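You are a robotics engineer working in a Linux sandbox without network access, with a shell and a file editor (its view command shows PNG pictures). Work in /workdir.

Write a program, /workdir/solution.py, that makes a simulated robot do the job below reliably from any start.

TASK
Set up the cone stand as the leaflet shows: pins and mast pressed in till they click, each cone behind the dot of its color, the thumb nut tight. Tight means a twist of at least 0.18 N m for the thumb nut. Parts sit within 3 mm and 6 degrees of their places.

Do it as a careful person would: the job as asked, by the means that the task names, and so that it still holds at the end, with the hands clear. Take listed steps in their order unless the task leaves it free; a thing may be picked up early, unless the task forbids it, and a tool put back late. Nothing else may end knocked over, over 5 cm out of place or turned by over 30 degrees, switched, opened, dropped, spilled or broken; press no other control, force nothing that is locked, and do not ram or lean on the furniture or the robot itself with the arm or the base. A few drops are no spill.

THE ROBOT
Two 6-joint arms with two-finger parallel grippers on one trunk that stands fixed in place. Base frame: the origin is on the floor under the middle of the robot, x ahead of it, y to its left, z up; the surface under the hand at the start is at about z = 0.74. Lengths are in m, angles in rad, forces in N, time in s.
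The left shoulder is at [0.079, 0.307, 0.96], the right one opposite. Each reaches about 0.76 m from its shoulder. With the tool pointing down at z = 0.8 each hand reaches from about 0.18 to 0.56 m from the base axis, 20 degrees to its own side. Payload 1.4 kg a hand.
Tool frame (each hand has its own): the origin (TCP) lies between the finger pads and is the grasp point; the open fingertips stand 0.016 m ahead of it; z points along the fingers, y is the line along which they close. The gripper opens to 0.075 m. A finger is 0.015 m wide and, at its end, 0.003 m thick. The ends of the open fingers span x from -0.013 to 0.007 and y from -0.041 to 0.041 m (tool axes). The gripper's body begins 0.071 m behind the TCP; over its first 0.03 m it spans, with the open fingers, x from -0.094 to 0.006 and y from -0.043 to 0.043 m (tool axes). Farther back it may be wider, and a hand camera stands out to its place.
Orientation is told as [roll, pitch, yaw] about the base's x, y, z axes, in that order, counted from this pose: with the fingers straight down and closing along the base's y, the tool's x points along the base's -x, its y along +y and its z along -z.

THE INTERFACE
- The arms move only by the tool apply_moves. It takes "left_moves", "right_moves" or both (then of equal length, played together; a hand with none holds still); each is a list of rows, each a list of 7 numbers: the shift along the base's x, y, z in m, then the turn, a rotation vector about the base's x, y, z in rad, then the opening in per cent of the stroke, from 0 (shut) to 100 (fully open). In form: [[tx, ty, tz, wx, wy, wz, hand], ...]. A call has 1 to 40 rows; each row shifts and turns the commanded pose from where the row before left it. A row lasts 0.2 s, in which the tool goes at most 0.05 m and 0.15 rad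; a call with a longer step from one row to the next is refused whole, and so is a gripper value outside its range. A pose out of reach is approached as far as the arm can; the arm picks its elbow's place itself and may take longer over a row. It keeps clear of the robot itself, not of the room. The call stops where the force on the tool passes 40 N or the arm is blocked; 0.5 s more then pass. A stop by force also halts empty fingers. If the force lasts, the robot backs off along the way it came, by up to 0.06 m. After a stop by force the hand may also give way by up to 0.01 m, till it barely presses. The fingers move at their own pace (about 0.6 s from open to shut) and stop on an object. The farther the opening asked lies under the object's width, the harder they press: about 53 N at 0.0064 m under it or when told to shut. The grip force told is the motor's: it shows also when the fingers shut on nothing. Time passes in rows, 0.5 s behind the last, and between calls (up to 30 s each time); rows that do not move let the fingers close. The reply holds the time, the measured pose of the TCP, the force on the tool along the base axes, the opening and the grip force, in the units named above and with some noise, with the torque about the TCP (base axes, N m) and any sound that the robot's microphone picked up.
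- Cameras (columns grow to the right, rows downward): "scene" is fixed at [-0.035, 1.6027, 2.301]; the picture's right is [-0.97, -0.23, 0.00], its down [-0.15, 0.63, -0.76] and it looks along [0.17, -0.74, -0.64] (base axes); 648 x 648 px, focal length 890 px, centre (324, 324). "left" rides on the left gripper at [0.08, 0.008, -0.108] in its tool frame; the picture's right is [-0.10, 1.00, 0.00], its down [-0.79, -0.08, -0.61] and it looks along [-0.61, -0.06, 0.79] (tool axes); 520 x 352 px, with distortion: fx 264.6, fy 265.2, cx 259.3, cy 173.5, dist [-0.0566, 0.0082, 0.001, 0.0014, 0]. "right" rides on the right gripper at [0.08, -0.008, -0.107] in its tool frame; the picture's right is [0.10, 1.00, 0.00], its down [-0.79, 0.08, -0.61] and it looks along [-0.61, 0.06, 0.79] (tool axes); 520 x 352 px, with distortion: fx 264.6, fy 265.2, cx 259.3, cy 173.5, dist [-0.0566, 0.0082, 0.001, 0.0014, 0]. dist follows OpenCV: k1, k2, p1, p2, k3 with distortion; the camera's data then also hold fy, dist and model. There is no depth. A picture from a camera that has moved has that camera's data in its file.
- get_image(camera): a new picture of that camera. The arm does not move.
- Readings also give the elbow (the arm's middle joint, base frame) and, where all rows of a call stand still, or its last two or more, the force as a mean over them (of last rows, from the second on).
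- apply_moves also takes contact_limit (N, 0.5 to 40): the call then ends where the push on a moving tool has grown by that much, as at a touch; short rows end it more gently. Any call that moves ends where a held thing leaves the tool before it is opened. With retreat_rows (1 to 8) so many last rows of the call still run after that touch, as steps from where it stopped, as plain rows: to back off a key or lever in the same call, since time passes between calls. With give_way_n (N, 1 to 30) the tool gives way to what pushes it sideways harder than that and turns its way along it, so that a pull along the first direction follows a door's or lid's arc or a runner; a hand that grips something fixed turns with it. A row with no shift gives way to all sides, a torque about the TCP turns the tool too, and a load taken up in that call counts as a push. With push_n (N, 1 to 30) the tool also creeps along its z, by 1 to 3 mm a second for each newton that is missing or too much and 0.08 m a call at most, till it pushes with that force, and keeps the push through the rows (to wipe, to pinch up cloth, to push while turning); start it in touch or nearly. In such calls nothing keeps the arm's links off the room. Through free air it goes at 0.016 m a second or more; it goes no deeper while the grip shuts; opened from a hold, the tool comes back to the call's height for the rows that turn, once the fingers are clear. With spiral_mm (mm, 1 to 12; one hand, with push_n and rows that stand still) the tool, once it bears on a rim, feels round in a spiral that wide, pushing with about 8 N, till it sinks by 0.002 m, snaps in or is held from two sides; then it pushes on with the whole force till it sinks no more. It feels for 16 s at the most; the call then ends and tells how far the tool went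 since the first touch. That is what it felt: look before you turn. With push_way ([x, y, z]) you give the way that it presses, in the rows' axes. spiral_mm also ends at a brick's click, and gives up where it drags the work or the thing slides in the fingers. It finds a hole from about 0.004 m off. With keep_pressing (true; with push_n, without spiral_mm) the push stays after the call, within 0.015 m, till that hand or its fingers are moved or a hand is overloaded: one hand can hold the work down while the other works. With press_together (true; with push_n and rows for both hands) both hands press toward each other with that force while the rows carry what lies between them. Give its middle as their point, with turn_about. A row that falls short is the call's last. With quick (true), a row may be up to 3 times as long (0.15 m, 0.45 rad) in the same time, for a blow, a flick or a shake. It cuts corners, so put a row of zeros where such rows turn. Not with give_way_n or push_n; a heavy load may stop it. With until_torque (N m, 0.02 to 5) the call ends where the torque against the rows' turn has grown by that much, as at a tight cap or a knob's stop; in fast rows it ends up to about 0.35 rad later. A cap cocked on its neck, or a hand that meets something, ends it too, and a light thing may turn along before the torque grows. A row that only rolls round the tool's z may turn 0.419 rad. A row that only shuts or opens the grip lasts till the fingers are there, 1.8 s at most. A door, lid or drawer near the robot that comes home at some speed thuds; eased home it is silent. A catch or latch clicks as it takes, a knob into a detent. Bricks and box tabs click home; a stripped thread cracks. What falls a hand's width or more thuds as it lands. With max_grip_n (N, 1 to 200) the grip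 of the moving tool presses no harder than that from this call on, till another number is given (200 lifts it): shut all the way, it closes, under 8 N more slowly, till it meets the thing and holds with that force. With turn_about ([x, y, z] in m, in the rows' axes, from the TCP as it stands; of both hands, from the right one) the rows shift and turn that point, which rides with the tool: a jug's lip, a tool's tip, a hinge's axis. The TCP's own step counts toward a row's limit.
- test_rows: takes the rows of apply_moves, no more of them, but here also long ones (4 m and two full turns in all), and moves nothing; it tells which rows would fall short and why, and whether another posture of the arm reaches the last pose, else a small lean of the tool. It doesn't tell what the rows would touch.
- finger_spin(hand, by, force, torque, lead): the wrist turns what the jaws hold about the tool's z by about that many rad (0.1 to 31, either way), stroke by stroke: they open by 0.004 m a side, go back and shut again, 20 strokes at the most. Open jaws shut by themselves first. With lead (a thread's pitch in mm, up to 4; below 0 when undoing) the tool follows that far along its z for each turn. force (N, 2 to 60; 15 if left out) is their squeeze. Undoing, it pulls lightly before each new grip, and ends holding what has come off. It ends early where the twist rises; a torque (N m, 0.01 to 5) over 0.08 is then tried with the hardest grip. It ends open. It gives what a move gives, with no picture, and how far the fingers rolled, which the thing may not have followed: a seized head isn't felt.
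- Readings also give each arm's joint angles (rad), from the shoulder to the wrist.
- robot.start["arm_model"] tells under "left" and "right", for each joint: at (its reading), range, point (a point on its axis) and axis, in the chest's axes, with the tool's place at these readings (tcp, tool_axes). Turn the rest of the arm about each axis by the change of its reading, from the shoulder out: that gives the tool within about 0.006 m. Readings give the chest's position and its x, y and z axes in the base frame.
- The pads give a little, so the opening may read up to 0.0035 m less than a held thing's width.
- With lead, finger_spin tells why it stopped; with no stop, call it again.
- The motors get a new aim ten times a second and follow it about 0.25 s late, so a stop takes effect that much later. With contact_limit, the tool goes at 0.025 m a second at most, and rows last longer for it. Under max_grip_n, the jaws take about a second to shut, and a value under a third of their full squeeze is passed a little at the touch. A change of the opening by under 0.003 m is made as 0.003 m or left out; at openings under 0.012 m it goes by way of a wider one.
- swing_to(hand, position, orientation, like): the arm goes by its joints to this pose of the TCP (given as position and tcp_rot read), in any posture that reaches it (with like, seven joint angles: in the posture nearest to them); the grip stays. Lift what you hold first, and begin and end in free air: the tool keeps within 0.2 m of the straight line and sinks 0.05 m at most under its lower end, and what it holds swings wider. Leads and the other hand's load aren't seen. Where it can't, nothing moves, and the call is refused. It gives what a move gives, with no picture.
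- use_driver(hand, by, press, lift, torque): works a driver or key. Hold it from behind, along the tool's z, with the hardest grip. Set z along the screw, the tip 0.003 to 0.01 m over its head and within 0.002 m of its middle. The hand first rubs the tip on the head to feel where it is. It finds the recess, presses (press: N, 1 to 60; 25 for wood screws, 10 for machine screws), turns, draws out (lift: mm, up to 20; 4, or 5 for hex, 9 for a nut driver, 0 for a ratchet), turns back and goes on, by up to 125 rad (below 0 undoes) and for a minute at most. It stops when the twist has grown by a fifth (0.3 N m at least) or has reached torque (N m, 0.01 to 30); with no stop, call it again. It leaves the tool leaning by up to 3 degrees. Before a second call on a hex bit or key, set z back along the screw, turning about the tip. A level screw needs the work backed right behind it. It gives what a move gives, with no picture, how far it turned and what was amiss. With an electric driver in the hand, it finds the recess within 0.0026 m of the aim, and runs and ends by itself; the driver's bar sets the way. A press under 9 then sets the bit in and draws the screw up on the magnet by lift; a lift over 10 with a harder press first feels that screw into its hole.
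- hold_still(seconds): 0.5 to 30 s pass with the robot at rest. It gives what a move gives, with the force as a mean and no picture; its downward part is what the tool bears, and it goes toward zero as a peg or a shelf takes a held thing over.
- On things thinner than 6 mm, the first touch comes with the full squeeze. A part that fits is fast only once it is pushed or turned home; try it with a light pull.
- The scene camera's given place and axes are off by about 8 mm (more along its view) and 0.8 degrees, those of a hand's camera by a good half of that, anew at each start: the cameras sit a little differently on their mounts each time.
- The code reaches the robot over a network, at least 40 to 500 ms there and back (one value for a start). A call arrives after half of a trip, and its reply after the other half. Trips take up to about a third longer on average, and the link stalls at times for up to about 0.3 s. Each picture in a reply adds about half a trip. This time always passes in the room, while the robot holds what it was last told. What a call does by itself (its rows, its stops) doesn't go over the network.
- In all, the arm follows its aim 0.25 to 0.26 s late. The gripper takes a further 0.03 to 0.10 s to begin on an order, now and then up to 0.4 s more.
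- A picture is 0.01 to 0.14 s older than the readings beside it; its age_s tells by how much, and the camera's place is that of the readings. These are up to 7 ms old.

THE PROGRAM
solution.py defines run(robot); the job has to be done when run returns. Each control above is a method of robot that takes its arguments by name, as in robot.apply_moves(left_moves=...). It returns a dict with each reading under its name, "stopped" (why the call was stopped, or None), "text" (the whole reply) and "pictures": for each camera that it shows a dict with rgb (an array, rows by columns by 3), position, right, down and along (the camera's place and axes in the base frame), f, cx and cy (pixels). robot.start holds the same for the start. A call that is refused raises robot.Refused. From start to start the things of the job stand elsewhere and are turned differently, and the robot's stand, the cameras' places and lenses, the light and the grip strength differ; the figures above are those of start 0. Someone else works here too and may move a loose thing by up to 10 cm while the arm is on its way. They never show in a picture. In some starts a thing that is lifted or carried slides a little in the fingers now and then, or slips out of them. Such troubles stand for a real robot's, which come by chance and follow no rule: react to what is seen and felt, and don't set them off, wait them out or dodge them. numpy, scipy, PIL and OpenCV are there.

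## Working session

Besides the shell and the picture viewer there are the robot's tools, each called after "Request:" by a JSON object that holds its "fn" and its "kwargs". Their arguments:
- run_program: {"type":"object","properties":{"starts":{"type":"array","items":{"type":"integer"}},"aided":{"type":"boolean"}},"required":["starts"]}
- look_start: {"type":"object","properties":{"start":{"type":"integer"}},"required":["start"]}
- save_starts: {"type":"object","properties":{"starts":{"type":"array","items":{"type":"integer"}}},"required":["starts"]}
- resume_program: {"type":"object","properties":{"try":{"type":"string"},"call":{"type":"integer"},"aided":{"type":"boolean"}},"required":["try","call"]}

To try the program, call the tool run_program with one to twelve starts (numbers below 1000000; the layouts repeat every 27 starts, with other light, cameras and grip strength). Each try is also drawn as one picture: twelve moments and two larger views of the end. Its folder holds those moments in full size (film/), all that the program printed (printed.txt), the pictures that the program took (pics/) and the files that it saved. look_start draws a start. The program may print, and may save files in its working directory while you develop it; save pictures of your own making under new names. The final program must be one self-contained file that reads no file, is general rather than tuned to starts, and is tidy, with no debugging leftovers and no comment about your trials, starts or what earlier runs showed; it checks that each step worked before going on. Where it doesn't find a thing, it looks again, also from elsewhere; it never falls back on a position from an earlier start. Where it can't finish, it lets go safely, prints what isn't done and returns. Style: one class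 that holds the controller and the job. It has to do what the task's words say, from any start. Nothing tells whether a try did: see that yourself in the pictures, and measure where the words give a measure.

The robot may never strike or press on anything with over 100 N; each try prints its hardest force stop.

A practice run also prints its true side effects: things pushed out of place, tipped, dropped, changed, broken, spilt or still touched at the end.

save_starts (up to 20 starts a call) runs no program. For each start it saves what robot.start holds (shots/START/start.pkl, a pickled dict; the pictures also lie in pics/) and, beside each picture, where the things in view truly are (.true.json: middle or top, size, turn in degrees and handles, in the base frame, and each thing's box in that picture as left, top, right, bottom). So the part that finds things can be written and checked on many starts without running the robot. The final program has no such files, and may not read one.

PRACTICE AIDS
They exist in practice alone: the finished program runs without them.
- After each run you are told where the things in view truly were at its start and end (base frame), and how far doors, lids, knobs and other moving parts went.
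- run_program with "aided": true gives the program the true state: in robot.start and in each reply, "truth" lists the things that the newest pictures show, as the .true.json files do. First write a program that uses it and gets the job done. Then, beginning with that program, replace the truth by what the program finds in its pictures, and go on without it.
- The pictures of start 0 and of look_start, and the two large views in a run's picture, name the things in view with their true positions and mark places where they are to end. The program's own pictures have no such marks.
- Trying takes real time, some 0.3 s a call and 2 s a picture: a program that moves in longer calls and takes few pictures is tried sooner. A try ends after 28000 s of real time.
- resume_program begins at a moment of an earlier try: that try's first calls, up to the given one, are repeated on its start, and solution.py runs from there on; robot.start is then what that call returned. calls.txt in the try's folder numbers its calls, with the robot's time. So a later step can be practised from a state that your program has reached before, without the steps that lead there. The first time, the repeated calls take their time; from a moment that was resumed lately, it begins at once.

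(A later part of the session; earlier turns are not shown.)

Request:
{"fn": "run_program", "kwargs": {"starts": [248,249,250,251,252,253,254,255,256,257,258,259]}}

```text
start 248: the program ran to its end; ended at 1351 s after 811 calls; force stops 0; side effects: none; picture: runs/040_start248/film.png
truly, at the start (base frame, m): cone stand base middle [0.417, -0.027, 0.762], turned -93.0 degrees; cone holder middle [0.285, 0.28, 0.763], turned 42.0 degrees; yellow thread cone middle [0.436, -0.424, 0.791], turned -92.0 degrees; cone holder middle [0.277, 0.204, 0.763], turned -177.0 degrees; green thread cone middle [0.35, -0.277, 0.791], turned -92.0 degrees; cone holder middle [0.218, 0.396, 0.76], turned -2.0 degrees; red thread cone middle [0.336, -0.411, 0.791], turned -92.0 degrees; cone holder middle [0.63, 0.249, 0.755], turned -13.0 degrees; blue thread cone middle [0.462, -0.247, 0.791], turned -156.0 degrees; thread guide bar middle [0.238, -0.242, 0.756], turned -91.0 degrees; spool pin middle [0.386, 0.375, 0.793], turned -90.0 degrees; spool pin middle [0.386, 0.315, 0.793], turned -90.0 degrees; spool pin middle [0.386, 0.255, 0.793], turned -90.0 degrees; spool pin middle [0.386, 0.195, 0.793], turned -90.0 degrees; square mast middle [0.466, 0.315, 0.843], turned -90.0 degrees; thumb nut middle [0.451, 0.202, 0.755], turned 149.0 degrees
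truly, at the end (base frame, m): cone stand base middle [0.417, -0.027, 0.762], turned -93.0 degrees; thread guide bar middle [0.46, -0.029, 0.931], turned -92.0 degrees; square mast middle [0.46, -0.029, 0.856], turned -93.0 degrees; thumb nut middle [0.46, -0.029, 0.947], turned 105.0 degrees; cone stand thread parts board middle [0.353, -0.352, 0.744], turned -92.0 degrees; cone stand pin parts board middle [0.366, 0.285, 0.759], turned -90.0 degrees
The cone stand is set up.

start 249: the program ran to its end; ended at 1250 s after 756 calls; force stops 0; side effects: none; picture: runs/040_start249/film.png
truly, at the start (base frame, m): cone stand base middle [0.406, 0.02, 0.762], turned -90.0 degrees; cone holder middle [0.229, 0.504, 0.755], turned -150.0 degrees; yellow thread cone middle [0.457, -0.376, 0.791], turned 76.0 degrees; cone holder middle [0.266, 0.053, 0.755], turned -160.0 degrees; green thread cone middle [0.361, -0.222, 0.791], turned -90.0 degrees; cone holder middle [0.253, 0.271, 0.763], turned -123.0 degrees; red thread cone middle [0.35, -0.357, 0.791], turned -90.0 degrees; cone holder middle [0.533, 0.358, 0.755], turned -143.0 degrees; blue thread cone middle [0.473, -0.264, 0.791], turned 64.0 degrees; thread guide bar middle [0.213, -0.387, 0.753], turned 101.0 degrees; spool pin middle [0.386, 0.425, 0.793], turned -90.0 degrees; spool pin middle [0.386, 0.365, 0.793], turned -90.0 degrees; spool pin middle [0.386, 0.305, 0.793], turned -90.0 degrees; spool pin middle [0.386, 0.245, 0.793], turned -90.0 degrees; square mast middle [0.466, 0.365, 0.843], turned -90.0 degrees; thumb nut middle [0.461, 0.265, 0.755], turned -90.0 degrees
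truly, at the end (base frame, m): cone stand base middle [0.406, 0.02, 0.762], turned -90.0 degrees; cone holder middle [0.39, 0.128, 0.776], turned 118.0 degrees; yellow thread cone middle [0.39, 0.127, 0.807], turned 139.0 degrees; green thread cone middle [0.391, 0.056, 0.807], turned -34.0 degrees; red thread cone middle [0.391, -0.016, 0.807], turned -4.0 degrees; blue thread cone middle [0.39, -0.089, 0.807], turned 137.0 degrees; thread guide bar middle [0.449, 0.02, 0.931], turned -90.0 degrees; square mast middle [0.449, 0.02, 0.856], turned -90.0 degrees; thumb nut middle [0.449, 0.02, 0.947], turned -155.0 degrees; cone stand pin parts board middle [0.366, 0.335, 0.759], turned -90.0 degrees; cone stand thread parts board middle [0.365, -0.297, 0.744], turned -90.0 degrees
The cone stand is set up.

start 250: the program ran to its end; ended at 1760 s after 809 calls; force stops 0; side effects: none; picture: runs/040_start250/film.png
truly, at the start (base frame, m): cone stand base middle [0.456, -0.13, 0.762], turned -90.0 degrees; cone holder middle [0.325, 0.361, 0.755], turned -109.0 degrees; yellow thread cone middle [0.482, -0.488, 0.791], turned -174.0 degrees; cone holder middle [0.481, 0.42, 0.755], turned 42.0 degrees; green thread cone middle [0.421, -0.363, 0.791], turned -95.0 degrees; cone holder middle [0.303, -0.203, 0.755], turned -109.0 degrees; red thread cone middle [0.4, -0.497, 0.791], turned -95.0 degrees; cone holder middle [0.293, 0.061, 0.763], turned 45.0 degrees; blue thread cone middle [0.514, -0.339, 0.791], turned -38.0 degrees; thread guide bar middle [0.309, -0.442, 0.756], turned 83.0 degrees; spool pin middle [0.436, 0.275, 0.793], turned -90.0 degrees; spool pin middle [0.436, 0.215, 0.793], turned -90.0 degrees;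 spool pin middle [0.436, 0.155, 0.793], turned -90.0 degrees; spool pin middle [0.436, 0.095, 0.793], turned -90.0 degrees; square mast middle [0.516, 0.215, 0.843], turned -90.0 degrees; thumb nut middle [0.501, 0.124, 0.755], turned -172.0 degrees
truly, at the end (base frame, m): cone stand base middle [0.36, -0.133, 0.762], turned -90.0 degrees; green thread cone middle [0.343, -0.098, 0.807], turned -6.0 degrees; cone holder middle [0.345, -0.241, 0.776], turned -145.0 degrees; red thread cone middle [0.344, -0.17, 0.807], turned 10.0 degrees; cone holder middle [0.344, -0.17, 0.776], turned 19.0 degrees; blue thread cone middle [0.346, -0.241, 0.807], turned -71.0 degrees; thread guide bar middle [0.403, -0.133, 0.931], turned -90.0 degrees; square mast middle [0.403, -0.133, 0.856], turned -180.0 degrees; thumb nut middle [0.403, -0.133, 0.947], turned 137.0 degrees; cone stand thread parts board middle [0.42, -0.438, 0.744], turned -95.0 degrees; cone stand pin parts board middle [0.416, 0.185, 0.759], turned -90.0 degrees
The cone stand is set up.

start 251: the program ran to its end; ended at 1356 s after 816 calls; force stops 0; side effects: none; picture: runs/040_start251/film.png
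truly, at the start (base frame, m): cone stand base middle [0.453, 0.02, 0.762], turned -96.0 degrees; cone holder middle [0.239, 0.456, 0.755], turned -132.0 degrees; yellow thread cone middle [0.55, -0.351, 0.791], turned 128.0 degrees; cone holder middle [0.345, 0.545, 0.755], turned -70.0 degrees; green thread cone middle [0.443, -0.22, 0.791], turned -87.0 degrees; cone holder middle [0.595, 0.254, 0.755], turned -62.0 degrees; red thread cone middle [0.44, -0.355, 0.791], turned -87.0 degrees; cone holder middle [0.329, 0.344, 0.763], turned 109.0 degrees; blue thread cone middle [0.534, -0.183, 0.791], turned -171.0 degrees; thread guide bar middle [0.327, -0.308, 0.756], turned 110.0 degrees; spool pin middle [0.436, 0.425, 0.793], turned -90.0 degrees; spool pin middle [0.436, 0.365, 0.793], turned -90.0 degrees; spool pin middle [0.436, 0.305, 0.793], turned -90.0 degrees; spool pin middle [0.436, 0.245, 0.793], turned -90.0 degrees; square mast middle [0.516, 0.365, 0.843], turned -90.0 degrees; thumb nut middle [0.511, 0.265, 0.755], turned -90.0 degrees
truly, at the end (base frame, m): cone stand base middle [0.4, 0.022, 0.762], turned -95.0 degrees; cone holder middle [0.381, -0.012, 0.776], turned 121.0 degrees; yellow thread cone middle [0.393, 0.131, 0.807], turned -167.0 degrees; cone holder middle [0.387, 0.06, 0.776], turned -153.0 degrees; green thread cone middle [0.387, 0.06, 0.807], turned -75.0 degrees; cone holder middle [0.375, -0.084, 0.776], turned -53.0 degrees; red thread cone middle [0.382, -0.012, 0.807], turned -5.0 degrees; cone holder middle [0.393, 0.131, 0.776], turned 49.0 degrees; blue thread cone middle [0.376, -0.085, 0.807], turned -114.0 degrees; thread guide bar middle [0.443, 0.018, 0.931], turned -95.0 degrees; square mast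 middle [0.443, 0.018, 0.856], turned -95.0 degrees; thumb nut middle [0.443, 0.018, 0.947], turned -140.0 degrees; cone stand pin parts board middle [0.416, 0.335, 0.759], turned -90.0 degrees; cone stand thread parts board middle [0.452, -0.294, 0.744], turned -87.0 degrees
Trouble: the cone has been moved.
The cone stand is set up.

start 252: the program ran to its end; ended at 1369 s after 816 calls; force stops 0; side effects: none; picture: runs/040_start252/film.png
truly, at the start (base frame, m): cone stand base middle [0.436, -0.027, 0.762], turned -96.0 degrees; cone holder middle [0.313, 0.496, 0.755], turned 125.0 degrees; yellow thread cone middle [0.529, -0.418, 0.791], turned -71.0 degrees; cone holder middle [0.286, 0.293, 0.763], turned -169.0 degrees; green thread cone middle [0.414, -0.252, 0.791], turned -105.0 degrees; cone holder middle [0.287, 0.088, 0.755], turned -126.0 degrees; red thread cone middle [0.419, -0.404, 0.791], turned -85.0 degrees; cone holder middle [0.686, 0.304, 0.755], turned 139.0 degrees; blue thread cone middle [0.513, -0.285, 0.791], turned -85.0 degrees; thread guide bar middle [0.323, -0.437, 0.756], turned 86.0 degrees; spool pin middle [0.436, 0.375, 0.793], turned -90.0 degrees; spool pin middle [0.436, 0.315, 0.793], turned -90.0 degrees; spool pin middle [0.436, 0.255, 0.793], turned -90.0 degrees; spool pin middle [0.436, 0.195, 0.793], turned -90.0 degrees; square mast middle [0.516, 0.315, 0.843], turned -90.0 degrees; thumb nut middle [0.524, 0.213, 0.755], turned -26.0 degrees
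truly, at the end (base frame, m): cone stand base middle [0.402, -0.026, 0.762], turned -96.0 degrees; cone holder middle [0.383, -0.06, 0.776], turned 49.0 degrees; yellow thread cone middle [0.397, 0.083, 0.807], turned -13.0 degrees; cone holder middle [0.39, 0.012, 0.776], turned 151.0 degrees; green thread cone middle [0.39, 0.011, 0.807], turned -33.0 degrees; cone holder middle [0.375, -0.132, 0.776], turned 178.0 degrees; red thread cone middle [0.383, -0.06, 0.807], turned 3.0 degrees; cone holder middle [0.398, 0.083, 0.776], turned 89.0 degrees; blue thread cone middle [0.376, -0.132, 0.807], turned -17.0 degrees; thread guide bar middle [0.445, -0.03, 0.931], turned -92.0 degrees; spool pin middle [0.375, -0.132, 0.79], turned -155.0 degrees; spool pin middle [0.382, -0.06, 0.79], turned -125.0 degrees; square mast middle [0.445, -0.03, 0.856], turned -96.0 degrees; thumb nut middle [0.445, -0.03, 0.947], turned -78.0 degrees; cone stand thread parts board middle [0.428, -0.343, 0.744], turned -85.0 degrees; cone stand pin parts board middle [0.416, 0.285, 0.759], turned -90.0 degrees
Trouble: the holder has been moved.
The cone stand is set up.

start 253: the program ran to its end; ended at 1449 s after 776 calls; force stops 1, the hardest at 40 N; side effects: none; picture: runs/040_start253/film.png
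truly, at the start (base frame, m): cone stand base middle [0.414, 0.006, 0.762], turned -89.0 degrees; cone holder middle [0.236, 0.521, 0.755], turned 116.0 degrees; yellow thread cone middle [0.454, -0.372, 0.791], turned -91.0 degrees; cone holder middle [0.23, 0.077, 0.755], turned 36.0 degrees; green thread cone middle [0.348, -0.215, 0.791], turned 114.0 degrees; cone holder middle [0.281, 0.219, 0.763], turned -179.0 degrees; red thread cone middle [0.354, -0.359, 0.791], turned -91.0 degrees; cone holder middle [0.358, 0.541, 0.755], turned 16.0 degrees; blue thread cone middle [0.479, -0.205, 0.791], turned 26.0 degrees; thread guide bar middle [0.234, -0.098, 0.753], turned 106.0 degrees; spool pin middle [0.402, 0.416, 0.793], turned -89.0 degrees; spool pin middle [0.403, 0.356, 0.793], turned -89.0 degrees; spool pin middle [0.404, 0.296, 0.793], turned -89.0 degrees; spool pin middle [0.405, 0.236, 0.793], turned -89.0 degrees; square mast middle [0.483, 0.358, 0.843], turned -89.0 degrees; thumb nut middle [0.48, 0.258, 0.755], turned -89.0 degrees
truly, at the end (base frame, m): cone stand base middle [0.414, 0.006, 0.762], turned -89.0 degrees; cone holder middle [0.397, 0.041, 0.776], turned -30.0 degrees; yellow thread cone middle [0.397, 0.113, 0.807], turned -37.0 degrees; cone holder middle [0.401, -0.103, 0.776], turned 103.0 degrees; green thread cone middle [0.398, 0.041, 0.807], turned 176.0 degrees; cone holder middle [0.399, -0.031, 0.776], turned 103.0 degrees; red thread cone middle [0.4, -0.031, 0.807], turned -4.0 degrees; cone holder middle [0.395, 0.113, 0.776], turned -43.0 degrees; blue thread cone middle [0.4, -0.104, 0.807], turned 94.0 degrees; thread guide bar middle [0.457, 0.007, 0.931], turned 91.0 degrees; square mast middle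 [0.457, 0.007, 0.856], turned -178.0 degrees; thumb nut middle [0.457, 0.007, 0.947], turned -134.0 degrees; cone stand pin parts board middle [0.384, 0.326, 0.759], turned -89.0 degrees; cone stand thread parts board middle [0.37, -0.3, 0.744], turned -91.0 degrees
Trouble: the holder has been moved.
The cone stand is set up.

start 254: the program ran to its end; ended at 1446 s after 806 calls; force stops 0; side effects: none; picture: runs/040_start254/film.png
truly, at the start (base frame, m): cone stand base middle [0.385, -0.03, 0.762], turned -91.0 degrees; cone holder middle [0.349, 0.479, 0.755], turned 66.0 degrees; yellow thread cone middle [0.464, -0.429, 0.791], turned -113.0 degrees; cone holder middle [0.208, 0.267, 0.759], turned 36.0 degrees; green thread cone middle [0.355, -0.286, 0.791], turned 151.0 degrees; cone holder middle [0.242, -0.005, 0.755], turned 132.0 degrees; red thread cone middle [0.351, -0.405, 0.791], turned -90.0 degrees; cone holder middle [0.324, 0.321, 0.763], turned 85.0 degrees; blue thread cone middle [0.456, -0.295, 0.791], turned -90.0 degrees; thread guide bar middle [0.266, -0.345, 0.756], turned -90.0 degrees; spool pin middle [0.386, 0.375, 0.793], turned -90.0 degrees; spool pin middle [0.386, 0.315, 0.793], turned -90.0 degrees; spool pin middle [0.386, 0.255, 0.793], turned -90.0 degrees; spool pin middle [0.386, 0.195, 0.793], turned -90.0 degrees; square mast middle [0.466, 0.315, 0.843], turned -90.0 degrees; thumb nut middle [0.47, 0.224, 0.755], turned -40.0 degrees
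truly, at the end (base frame, m): cone stand base middle [0.385, -0.03, 0.762], turned -91.0 degrees; yellow thread cone middle [0.373, 0.079, 0.807], turned -58.0 degrees; cone holder middle [0.366, -0.138, 0.776], turned 31.0 degrees; green thread cone middle [0.371, 0.006, 0.807], turned -138.0 degrees; red thread cone middle [0.369, -0.066, 0.807], turned -4.0 degrees; blue thread cone middle [0.366, -0.139, 0.807], turned -19.0 degrees; thread guide bar middle [0.428, -0.031, 0.931], turned 88.0 degrees; square mast middle [0.428, -0.031, 0.856], turned 178.0 degrees; thumb nut middle [0.428, -0.031, 0.947], turned -87.0 degrees; cone stand thread parts board middle [0.366, -0.345, 0.744], turned -90.0 degrees; cone stand pin parts board middle [0.366, 0.285, 0.759], turned -90.0 degrees
The cone stand is set up.

start 255: the program ran to its end; ended at 1623 s after 785 calls; force stops 0; side effects: none; picture: runs/040_start255/film.png
truly, at the start (base frame, m): cone stand base middle [0.496, 0.02, 0.762], turned -86.0 degrees; cone holder middle [0.518, 0.553, 0.755], turned -132.0 degrees; yellow thread cone middle [0.561, -0.362, 0.791], turned -89.0 degrees; cone holder middle [0.353, 0.477, 0.76], turned 46.0 degrees; green thread cone middle [0.469, -0.218, 0.791], turned -89.0 degrees; cone holder middle [0.35, 0.08, 0.755], turned -163.0 degrees; red thread cone middle [0.461, -0.354, 0.791], turned -89.0 degrees; cone holder middle [0.592, 0.429, 0.763], turned 11.0 degrees; blue thread cone middle [0.575, -0.222, 0.791], turned -92.0 degrees; thread guide bar middle [0.306, -0.376, 0.748], turned -91.0 degrees; spool pin middle [0.495, 0.416, 0.793], turned -89.0 degrees; spool pin middle [0.496, 0.356, 0.793], turned -89.0 degrees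; spool pin middle [0.496, 0.296, 0.793], turned -89.0 degrees; spool pin middle [0.497, 0.236, 0.793], turned -89.0 degrees; square mast middle [0.576, 0.357, 0.843], turned -89.0 degrees; thumb nut middle [0.572, 0.257, 0.755], turned -89.0 degrees
truly, at the end (base frame, m): cone stand base middle [0.407, 0.021, 0.762], turned -86.0 degrees; cone holder middle [0.389, 0.057, 0.776], turned 159.0 degrees; yellow thread cone middle [0.385, 0.128, 0.807], turned -33.0 degrees; cone holder middle [0.394, -0.017, 0.776], turned -35.0 degrees; green thread cone middle [0.39, 0.056, 0.807], turned -25.0 degrees; cone holder middle [0.384, 0.128, 0.776], turned -148.0 degrees; red thread cone middle [0.395, -0.018, 0.807], turned -13.0 degrees; cone holder middle [0.399, -0.088, 0.776], turned 35.0 degrees; blue thread cone middle [0.399, -0.089, 0.807], turned -140.0 degrees; thread guide bar middle [0.45, 0.024, 0.931], turned 99.0 degrees; spool pin middle [0.389, 0.056, 0.79], turned -128.0 degrees; square mast middle [0.45, 0.024, 0.856], turned -175.0 degrees; thumb nut middle [0.45, 0.024, 0.947], turned -127.0 degrees; cone stand pin parts board middle [0.476, 0.325, 0.759], turned -90.0 degrees; cone stand thread parts board middle [0.475, -0.293, 0.744], turned -89.0 degrees
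The cone stand is set up.

start 256: the program ran to its end; ended at 1577 s after 857 calls; force stops 0; side effects: none; picture: runs/040_start256/film.png
truly, at the start (base frame, m): cone stand base middle [0.551, -0.037, 0.762], turned -90.0 degrees; cone holder middle [0.527, 0.444, 0.76], turned -133.0 degrees; yellow thread cone middle [0.601, -0.415, 0.791], turned -90.0 degrees; cone holder middle [0.36, 0.337, 0.759], turned 109.0 degrees; green thread cone middle [0.511, -0.27, 0.791], turned -90.0 degrees; cone holder middle [0.667, 0.273, 0.759], turned -87.0 degrees; red thread cone middle [0.501, -0.405, 0.791], turned -90.0 degrees; cone holder middle [0.418, -0.113, 0.755], turned 131.0 degrees; blue thread cone middle [0.608, -0.275, 0.791], turned 167.0 degrees; thread guide bar middle [0.359, -0.323, 0.748], turned 89.0 degrees; spool pin middle [0.548, 0.379, 0.793], turned -101.0 degrees; spool pin middle [0.537, 0.32, 0.793], turned -101.0 degrees; spool pin middle [0.526, 0.261, 0.793], turned -101.0 degrees; spool pin middle [0.515, 0.202, 0.793], turned -101.0 degrees; square mast middle [0.616, 0.305, 0.843], turned -101.0 degrees; thumb nut middle [0.592, 0.208, 0.755], turned -101.0 degrees
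truly, at the end (base frame, m): cone stand base middle [0.411, -0.044, 0.762], turned -90.0 degrees; cone holder middle [0.395, -0.08, 0.776], turned 94.0 degrees; yellow thread cone middle [0.398, 0.064, 0.807], turned -28.0 degrees; green thread cone middle [0.397, -0.009, 0.807], turned -21.0 degrees; cone holder middle [0.395, -0.152, 0.776], turned -173.0 degrees; red thread cone middle [0.395, -0.081, 0.807], turned -1.0 degrees; blue thread cone middle [0.395, -0.152, 0.807], turned -138.0 degrees; thread guide bar middle [0.454, -0.044, 0.931], turned 89.0 degrees; square mast middle [0.454, -0.044, 0.856], turned 179.0 degrees; thumb nut middle [0.454, -0.044, 0.947], turned -142.0 degrees; cone stand thread parts board middle [0.516, -0.345, 0.744], turned -90.0 degrees; cone stand pin parts board middle [0.511, 0.294, 0.759], turned -101.0 degrees
The cone stand is set up.

start 257: the program ran to its end; ended at 1997 s after 933 calls; force stops 1, the hardest at 40 N; side effects: none; picture: runs/040_start257/film.png
truly, at the start (base frame, m): cone stand base middle [0.557, -0.089, 0.762], turned -87.0 degrees; cone holder middle [0.435, 0.278, 0.763], turned -113.0 degrees; yellow thread cone middle [0.622, -0.458, 0.791], turned 79.0 degrees; cone holder middle [0.411, 0.058, 0.755], turned 44.0 degrees; green thread cone middle [0.526, -0.326, 0.791], turned -89.0 degrees; cone holder middle [0.491, 0.462, 0.755], turned 84.0 degrees; red thread cone middle [0.52, -0.461, 0.791], turned -89.0 degrees; cone holder middle [0.392, -0.111, 0.755], turned -146.0 degrees; blue thread cone middle [0.62, -0.301, 0.791], turned 125.0 degrees; thread guide bar middle [0.379, -0.337, 0.753], turned -76.0 degrees; spool pin middle [0.536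, 0.325, 0.793], turned -90.0 degrees; spool pin middle [0.536, 0.265, 0.793], turned -90.0 degrees; spool pin middle [0.536, 0.205, 0.793], turned -90.0 degrees; spool pin middle [0.536, 0.145, 0.793], turned -90.0 degrees; square mast middle [0.616, 0.265, 0.843], turned -90.0 degrees; thumb nut middle [0.595, 0.17, 0.755], turned -30.0 degrees
truly, at the end (base frame, m): cone stand base middle [0.399, -0.093, 0.762], turned -87.0 degrees; yellow thread cone middle [0.379, 0.015, 0.807], turned 139.0 degrees; cone holder middle [0.388, -0.202, 0.776], turned 25.0 degrees; green thread cone middle [0.382, -0.058, 0.807], turned -16.0 degrees; cone holder middle [0.378, 0.015, 0.776], turned 57.0 degrees; red thread cone middle [0.384, -0.131, 0.807], turned 3.0 degrees; blue thread cone middle [0.389, -0.202, 0.807], turned -173.0 degrees; thread guide bar middle [0.442, -0.091, 0.931], turned 95.0 degrees; square mast middle [0.442, -0.091, 0.856], turned -178.0 degrees; thumb nut middle [0.442, -0.091, 0.947], turned -70.0 degrees; cone stand thread parts board middle [0.533, -0.401, 0.744], turned -89.0 degrees
The cone stand is set up.

start 258: the program ran to its end; ended at 1666 s after 852 calls; force stops 0; side effects: none; picture: runs/040_start258/film.png
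truly, at the start (base frame, m): cone stand base middle [0.567, -0.076, 0.762], turned -88.0 degrees; cone holder middle [0.507, 0.468, 0.755], turned 81.0 degrees; yellow thread cone middle [0.62, -0.428, 0.791], turned 114.0 degrees; cone holder middle [0.463, 0.241, 0.763], turned -9.0 degrees; green thread cone middle [0.545, -0.318, 0.791], turned -93.0 degrees; cone holder middle [0.743, 0.249, 0.755], turned 92.0 degrees; red thread cone middle [0.527, -0.452, 0.791], turned -93.0 degrees; cone holder middle [0.471, 0.125, 0.763], turned -109.0 degrees; blue thread cone middle [0.638, -0.281, 0.791], turned 125.0 degrees; thread guide bar middle [0.433, -0.5, 0.756], turned 78.0 degrees; spool pin middle [0.536, 0.325, 0.793], turned -90.0 degrees; spool pin middle [0.536, 0.265, 0.793], turned -90.0 degrees; spool pin middle [0.536, 0.205, 0.793], turned -90.0 degrees; spool pin middle [0.536, 0.145, 0.793], turned -90.0 degrees; square mast middle [0.616, 0.265, 0.843], turned -90.0 degrees; thumb nut middle [0.594, 0.164, 0.755], turned 119.0 degrees
truly, at the end (base frame, m): cone stand base middle [0.405, -0.082, 0.762], turned -90.0 degrees; cone holder middle [0.39, 0.026, 0.776], turned 55.0 degrees; yellow thread cone middle [0.39, 0.027, 0.807], turned 179.0 degrees; green thread cone middle [0.39, -0.046, 0.807], turned 28.0 degrees; red thread cone middle [0.391, -0.118, 0.807], turned -14.0 degrees; blue thread cone middle [0.391, -0.191, 0.807], turned -177.0 degrees; thread guide bar middle [0.448, -0.082, 0.931], turned -86.0 degrees; square mast middle [0.448, -0.082, 0.856], turned -90.0 degrees; thumb nut middle [0.448, -0.082, 0.947], turned 88.0 degrees; cone stand thread parts board middle [0.545, -0.393, 0.744], turned -93.0 degrees
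Trouble: the pin is not where it was.
Trouble: the holder is not where it was.
Trouble: a pose is out of the left arm's reach.
The cone stand is set up.

start 259: the program ran to its end; ended at 1236 s after 746 calls; force stops 1, the hardest at 40 N; side effects: none; picture: runs/040_start259/film.png
truly, at the start (base frame, m): cone stand base middle [0.43, 0.013, 0.762], turned -90.0 degrees; cone holder middle [0.563, 0.183, 0.759], turned -173.0 degrees; yellow thread cone middle [0.514, -0.371, 0.791], turned -94.0 degrees; cone holder middle [0.358, 0.519, 0.755], turned -176.0 degrees; green thread cone middle [0.435, -0.22, 0.791], turned -94.0 degrees; cone holder middle [0.234, 0.082, 0.755], turned 148.0 degrees; red thread cone middle [0.415, -0.354, 0.791], turned -94.0 degrees; cone holder middle [0.62, 0.406, 0.755], turned -4.0 degrees; blue thread cone middle [0.524, -0.267, 0.791], turned 31.0 degrees; thread guide bar middle [0.261, -0.172, 0.748], turned -90.0 degrees; spool pin middle [0.436, 0.425, 0.793], turned -90.0 degrees; spool pin middle [0.436, 0.365, 0.793], turned -90.0 degrees; spool pin middle [0.436, 0.305, 0.793], turned -90.0 degrees; spool pin middle [0.436, 0.245, 0.793], turned -90.0 degrees; square mast middle [0.516, 0.365, 0.843], turned -90.0 degrees; thumb nut middle [0.511, 0.265, 0.755], turned -90.0 degrees
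truly, at the end (base frame, m): cone stand base middle [0.43, 0.013, 0.762], turned -90.0 degrees; yellow thread cone middle [0.415, 0.122, 0.807], turned -38.0 degrees; cone holder middle [0.415, 0.121, 0.776], turned 124.0 degrees; green thread cone middle [0.415, 0.051, 0.807], turned -30.0 degrees; cone holder middle [0.415, -0.023, 0.776], turned -177.0 degrees; red thread cone middle [0.416, -0.023, 0.807], turned -9.0 degrees; thread guide bar middle [0.473, 0.013, 0.931], turned -90.0 degrees; square mast middle [0.473, 0.013, 0.856], turned -90.0 degrees; thumb nut middle [0.473, 0.013, 0.947], turned -135.0 degrees; cone stand pin parts board middle [0.416, 0.335, 0.759], turned -90.0 degrees; cone stand thread parts board middle [0.434, -0.295, 0.744], turned -94.0 degrees
The cone stand is set up.
```

```bash
cd /workdir && ls && python3 sm.py '040_*' 2>&1 | head -120
```

```text
__pycache__
a2.py
a3.py
a4.py
a5.py
a6.py
cal.pkl
cam.py
dev.py
dump.py
dump.txt
dump2.py
e1.py
e10.py
e11.py
e12.py
e13.py
e14.py
e15.py
e16.py
e17.py
e18.py
e19.py
e2.py
e20.py
e21.py
e22.py
e23.py
e24.py
e25.py
e26.py
e27.py
e28.py
e29.py
e3.py
e30.py
e31.py
e32.py
e33.py
e34.py
e4.py
e5.py
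e6.py
e7.py
e8.py
e9.py
ed.py
fin.py
kin.py
lg.sh
lib.py
mk.sh
mont.py
off.py
old
pics
pm.py
runs
shots
shots.py
sm.py
solution.py
src
start0
t1.py
t10.py
t11.py
t12.py
t13.py
t14.py
t15.py
t16.py
t17.py
t18.py
t19.py
t2.py
t20.py
t21.py
t22.py
t23.py
t24.py
t25.py
t26.py
t27.py
t28.py
t29.py
t3.py
t30.py
t31.py
t32.py
t33.py
t34.py
t35.py
t36.py
t37.py
t38.py
t39.py
t4.py
t40.py
t41.py
t42.py
t43.py
t44.py
t45.py
t46.py
t47.py
t48.py
t49.py
t5.py
t50.py
t51.py
t52.py
t53.py
t54.py
t55.py
t56.py
t57.py
t58.py
t59.py
t6.py
t60.py
t61.py
t62.py
t63.py
t64.py
t65.py
t7.py
t8.py
t9.py
v
vw.py
x1.py
x10.py
x11.py
x2.py
x3.py
x4.py
x5.py
x6.py
x7.py
x8.py
xl.py
== 040_start248
   pinL25@65:m4p1 pinL25@98:m6p2 pinL25@142:m4p1 pinL25@178:m5p1 holdL35@219:m4p1 holdL12@251:m5p1 holdL12@288:m5p1 holdL-18@328:m3p0>ground holdR12@348:m5p1 coneR23@387:m4p1 coneR15@420:m4p1 coneR15@453:m4p1 coneR15@483:m4p1 mastL31@513:m6p1 barR20@570:m3p0>ground barR30@592:m5p1 nutL32@631:m5p1w65 end t 1344
== 040_start249
   pinL25@65:m4p1 pinL25@97:m4p1 pinL25@132:m5p1 pinL25@173:m4p1 holdL12@205:m4p1 holdL12@237:m4p1 holdR12@269:m4p1 holdL12@302:m4p1 coneR30@335:m4p1 coneR15@369:m4p1 coneR15@399:m4p1 coneR15@430:m4p1 mastL25@460:m5p1 barR-8@507:m3p0>ground barR40@531:m5p1 nutL26@570:m5p1 nutL32@603:m0p0w67 end t 1244
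== 040_start250
   holdR20@65:m3p0>ground sockR10@87:m0p0 pinL25@108:m5p1 pinL25@151:m5p1 pinL25@193:m5p1 pinR25@232:m4p1 holdL12@270:m4p1 holdL12@304:m4p1 holdR12@336:m4p1 holdR20@368:m4p1 coneR15@397:m4p1 coneR15@429:m4p1 coneR15@461:m5p1 coneR15@495:m4p1 mastL43@525:m7p2 mastR10@584:m0p0 barR15@605:m5p1 nutL38@647:m5p1 nutR20@684:m0p0w53 end t 1752
== 040_start251
   sockL20@65:m0p0 pinL25@84:m5p1 pinL25@120:m5p1 pinL25@163:m5p1 pinL25@206:m4p1 holdL35@241:m4p1 holdL12@275:m4p1 holdL12@307:m4p1 holdL12@339:m4p1 coneR30@368:m5p1 coneR15@406:m0p0 
   !410 t694 (the cone has been moved) [fit_next, take, hold, grasp, grasp, sight, check_surroundings]
   coneR15@422:m4p1 coneR15@453:m4p1 coneR15@486:m4p1 mastL18@518:m4p1 barR20@558:m3p0>ground barR30@583:m5p1 nutL26@624:m5p1w78 end t 1350
== 040_start252
   sockL20@65:m0p0 pinL25@82:m5p1 pinL25@125:m5p1 pinL25@163:m9p3 pinL25@226:m5p1 holdL12@269:m4p1 holdL12@301:m4p1 holdL41@332:m4p1 holdR12@367:m0p0 
   !374 t634 (the holder has been moved) [fit_next, take, hold, grasp, grasp, sight, check_surroundings]
   holdR12@387:m4p1 coneR23@418:m4p1 coneR15@449:m4p1 coneR15@480:m4p1 coneR15@511:m4p1 mastL25@540:m4p1 barR20@583:m3p0>ground barR30@607:m5p1 nutL32@644:m5p1w67 end t 1363
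== 040_start253
   pinL25@65:m4p1 pinL25@101:m4p1 pinL25@133:m5p1 pinL25@178:m4p1 holdL20@214:m5p1 holdL12@250:m0p0 
   !256 t485 (the holder has been moved) [fit_next, take, hold, grasp, grasp, sight, check_surroundings]
   holdL12@268:m4p1 holdL12@298:m4p1 holdL12@331:m4p1 coneR30@365:m4p1 coneR15@397:m4p1 coneR15@429:m5p1 coneR15@464:m4p1 mastL25@496:m6p1 barR40@552:m6p1 nutL26@600:m4p1w66 end t 1442
== 040_start254
   pinL25@65:m4p1 pinL25@97:m4p1 pinL25@132:m5p1 pinL25@172:m7p2 holdL12@226:m4p1 holdL12@258:m5p1 holdL12@294:m4p1 holdL-26@329:m3p0>ground holdR3@350:m4p1 coneR15@383:m4p1 coneR15@416:m5p1 coneR15@451:m4p1 coneR15@482:m4p1 mastL25@515:m9p2 barR23@588:m5p1 nutL26@629:m4p1w68 end t 1439
== 040_start255
   holdL12@65:m3p0>ground sockL35@86:m0p0 pinL25@108:m5p1 pinL25@148:m4p1 pinL25@184:m4p1 pinL25@219:m4p1 holdL35@257:m4p1 holdL12@287:m4p1 holdL20@320:m4p1 holdL12@353:m4p1 coneR30@386:m4p1 coneR15@418:m5p1 coneR15@453:m4p1 coneR15@483:m4p1 mastL31@514:m6p1 barR35@571:m5p1 nutL26@614:m5p1 nutR38@646:m0p0w60 end t 1616
== 040_start256
   holdL28@65:m3p0>ground sockR41@84:m0p0 pinL32@109:m6p1 pinL25@157:m5p1 pinL25@198:m5p1 pinL25@239:m4p1 holdL20@273:m5p1 holdL12@308:m4p1 holdL12@340:m4p1 holdL50@371:m3p0>ground holdL35@394:m4p1 coneR30@426:m4p1 coneR15@459:m5p1 coneR15@494:m4p1 coneR30@524:m4p1 mastL37@554:m7p1 barR23@620:m5p1 nutL32@664:m6p2w66 end t 1570
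== 040_start257
   barR20@67:m3p0>ground holdL12@87:m3p0>ground holdL20@110:m3p0>ground sockR35@129:m0p0 pinL38@157:m7p1 pinL25@207:m4p1 pinL25@241:m5p1 pinL25@285:m5p1 holdL28@322:m5p1 holdL12@355:m5p1 holdL12@391:m4p1 holdR35@423:m4p1 coneR36@456:m4p1 coneR15@490:m4p1 coneR15@521:m4p1 coneR30@551:m4p1 mastL37@585:m14p3 mastR18@691:m0p0 barR30@711:m5p1 nutL38@750:m5p1w65 end t 1988
== 040_start258
   sockR35@65:m0p0 pinL38@93:m0p0 
   !100 t204 (the pin is not where it was) [fit_next, take, hold, grasp, grasp, sight]
   pinL38@112:m5p1 pinR18@154:m0p0 pinL25@173:m4p1 pinL25@209:m5p1 pinL25@249:m5p1 holdL28@287:m5p1 holdL12@323:m5p1 holdL12@358:m4p1 mastL43@391:m4p1 holdL50@428:m0p0 
   !436 t837 (the holder is not where it was) [fit_next, take, hold, grasp, grasp, sight]
   holdL50@449:m3p0>ground 
   !467 t890 ("a pose is out of the left arms reach") [fit_next, deliver, deliver, insert, line_up, hover, stroke, joints_for]
   +hold@474:m4p1 coneR30@501:m4p1 coneR15@536:m4p1 coneR36@566:m5p1 coneR30@600:m4p1 mastR18@630:m0p0 barR30@647:m5p1 nutL38@685:m5p1 nutR26@721:m0p0w56 end t 1659
== 040_start259
   pinL25@65:m4p1 pinL25@101:m5p1 pinL25@143:m4p1 pinL25@178:m5p1 holdL28@216:m5p1 holdL12@249:m4p1 holdL35@278:m5p1 holdL12@315:m4p1 coneR30@346:m4p1 coneR23@376:m4p1 coneR15@409:m5p1 coneR15@444:m4p1 mastL25@477:m6p1 barL40@534:m5p1 nutL26@574:m5p1w62 end t 1230
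```

```bash
cd /workdir && wc src/*.py && cat t56.py && ls runs | tail -30
```

```text
   284   1440  10101 src/a_geo.py
   315   2183  16385 src/b_vis.py
   394   3024  21268 src/c_parts.py
   502   3231  26889 src/d_ctl.py
   337   2378  20568 src/e_see.py
   237   1885  14802 src/f_plan.py
   516   3193  27459 src/g_job.py
  2585  17334 137472 total
import re,glob,sys
for r in sorted(glob.glob('runs/'+sys.argv[1])):
    S=[];
    for l in open(r+'/log.txt'):
        if 'GRASP nut' in l: S=[]
        m=re.search(r'swing (-?\d+)->(-?\d+) h (\S+) Tz (\S+) lag (\S+) open (\S+) F (\d+)',l)
        if m: S.append(tuple(map(float,m.groups())))
    if not S: continue
    e=S[-1];idle=[s for s in S if s[1]==e[1] and s[5]>30][0];down=[s for s in S if s[1]<s[0] and s[5]<30]
    free=[s[3] for s in down if s[2]>2]
    print(r[5:],f'last Tz {e[3]:.2f} idle {idle[3]:.2f} net {e[3]-idle[3]:.2f} | lag net {10*(e[4]-idle[4]):.2f} | free Tz {sum(free)/max(1,len(free)):.2f} | last', ' '.join(f'{s[3]:.2f}@{s[6]:.0f}' for s in down[-6:]))
037_start219
037_start221
037_start223
037_start225
037_start228
037_start230
037_start233
037_start236
038_start230
038_start237
038_start240
038_start243
038_start245
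038_start247
039_start237
039_start240
039_start243
039_start247
040_start248
040_start249
040_start250
040_start251
040_start252
040_start253
040_start254
040_start255
040_start256
040_start257
040_start258
040_start259
```

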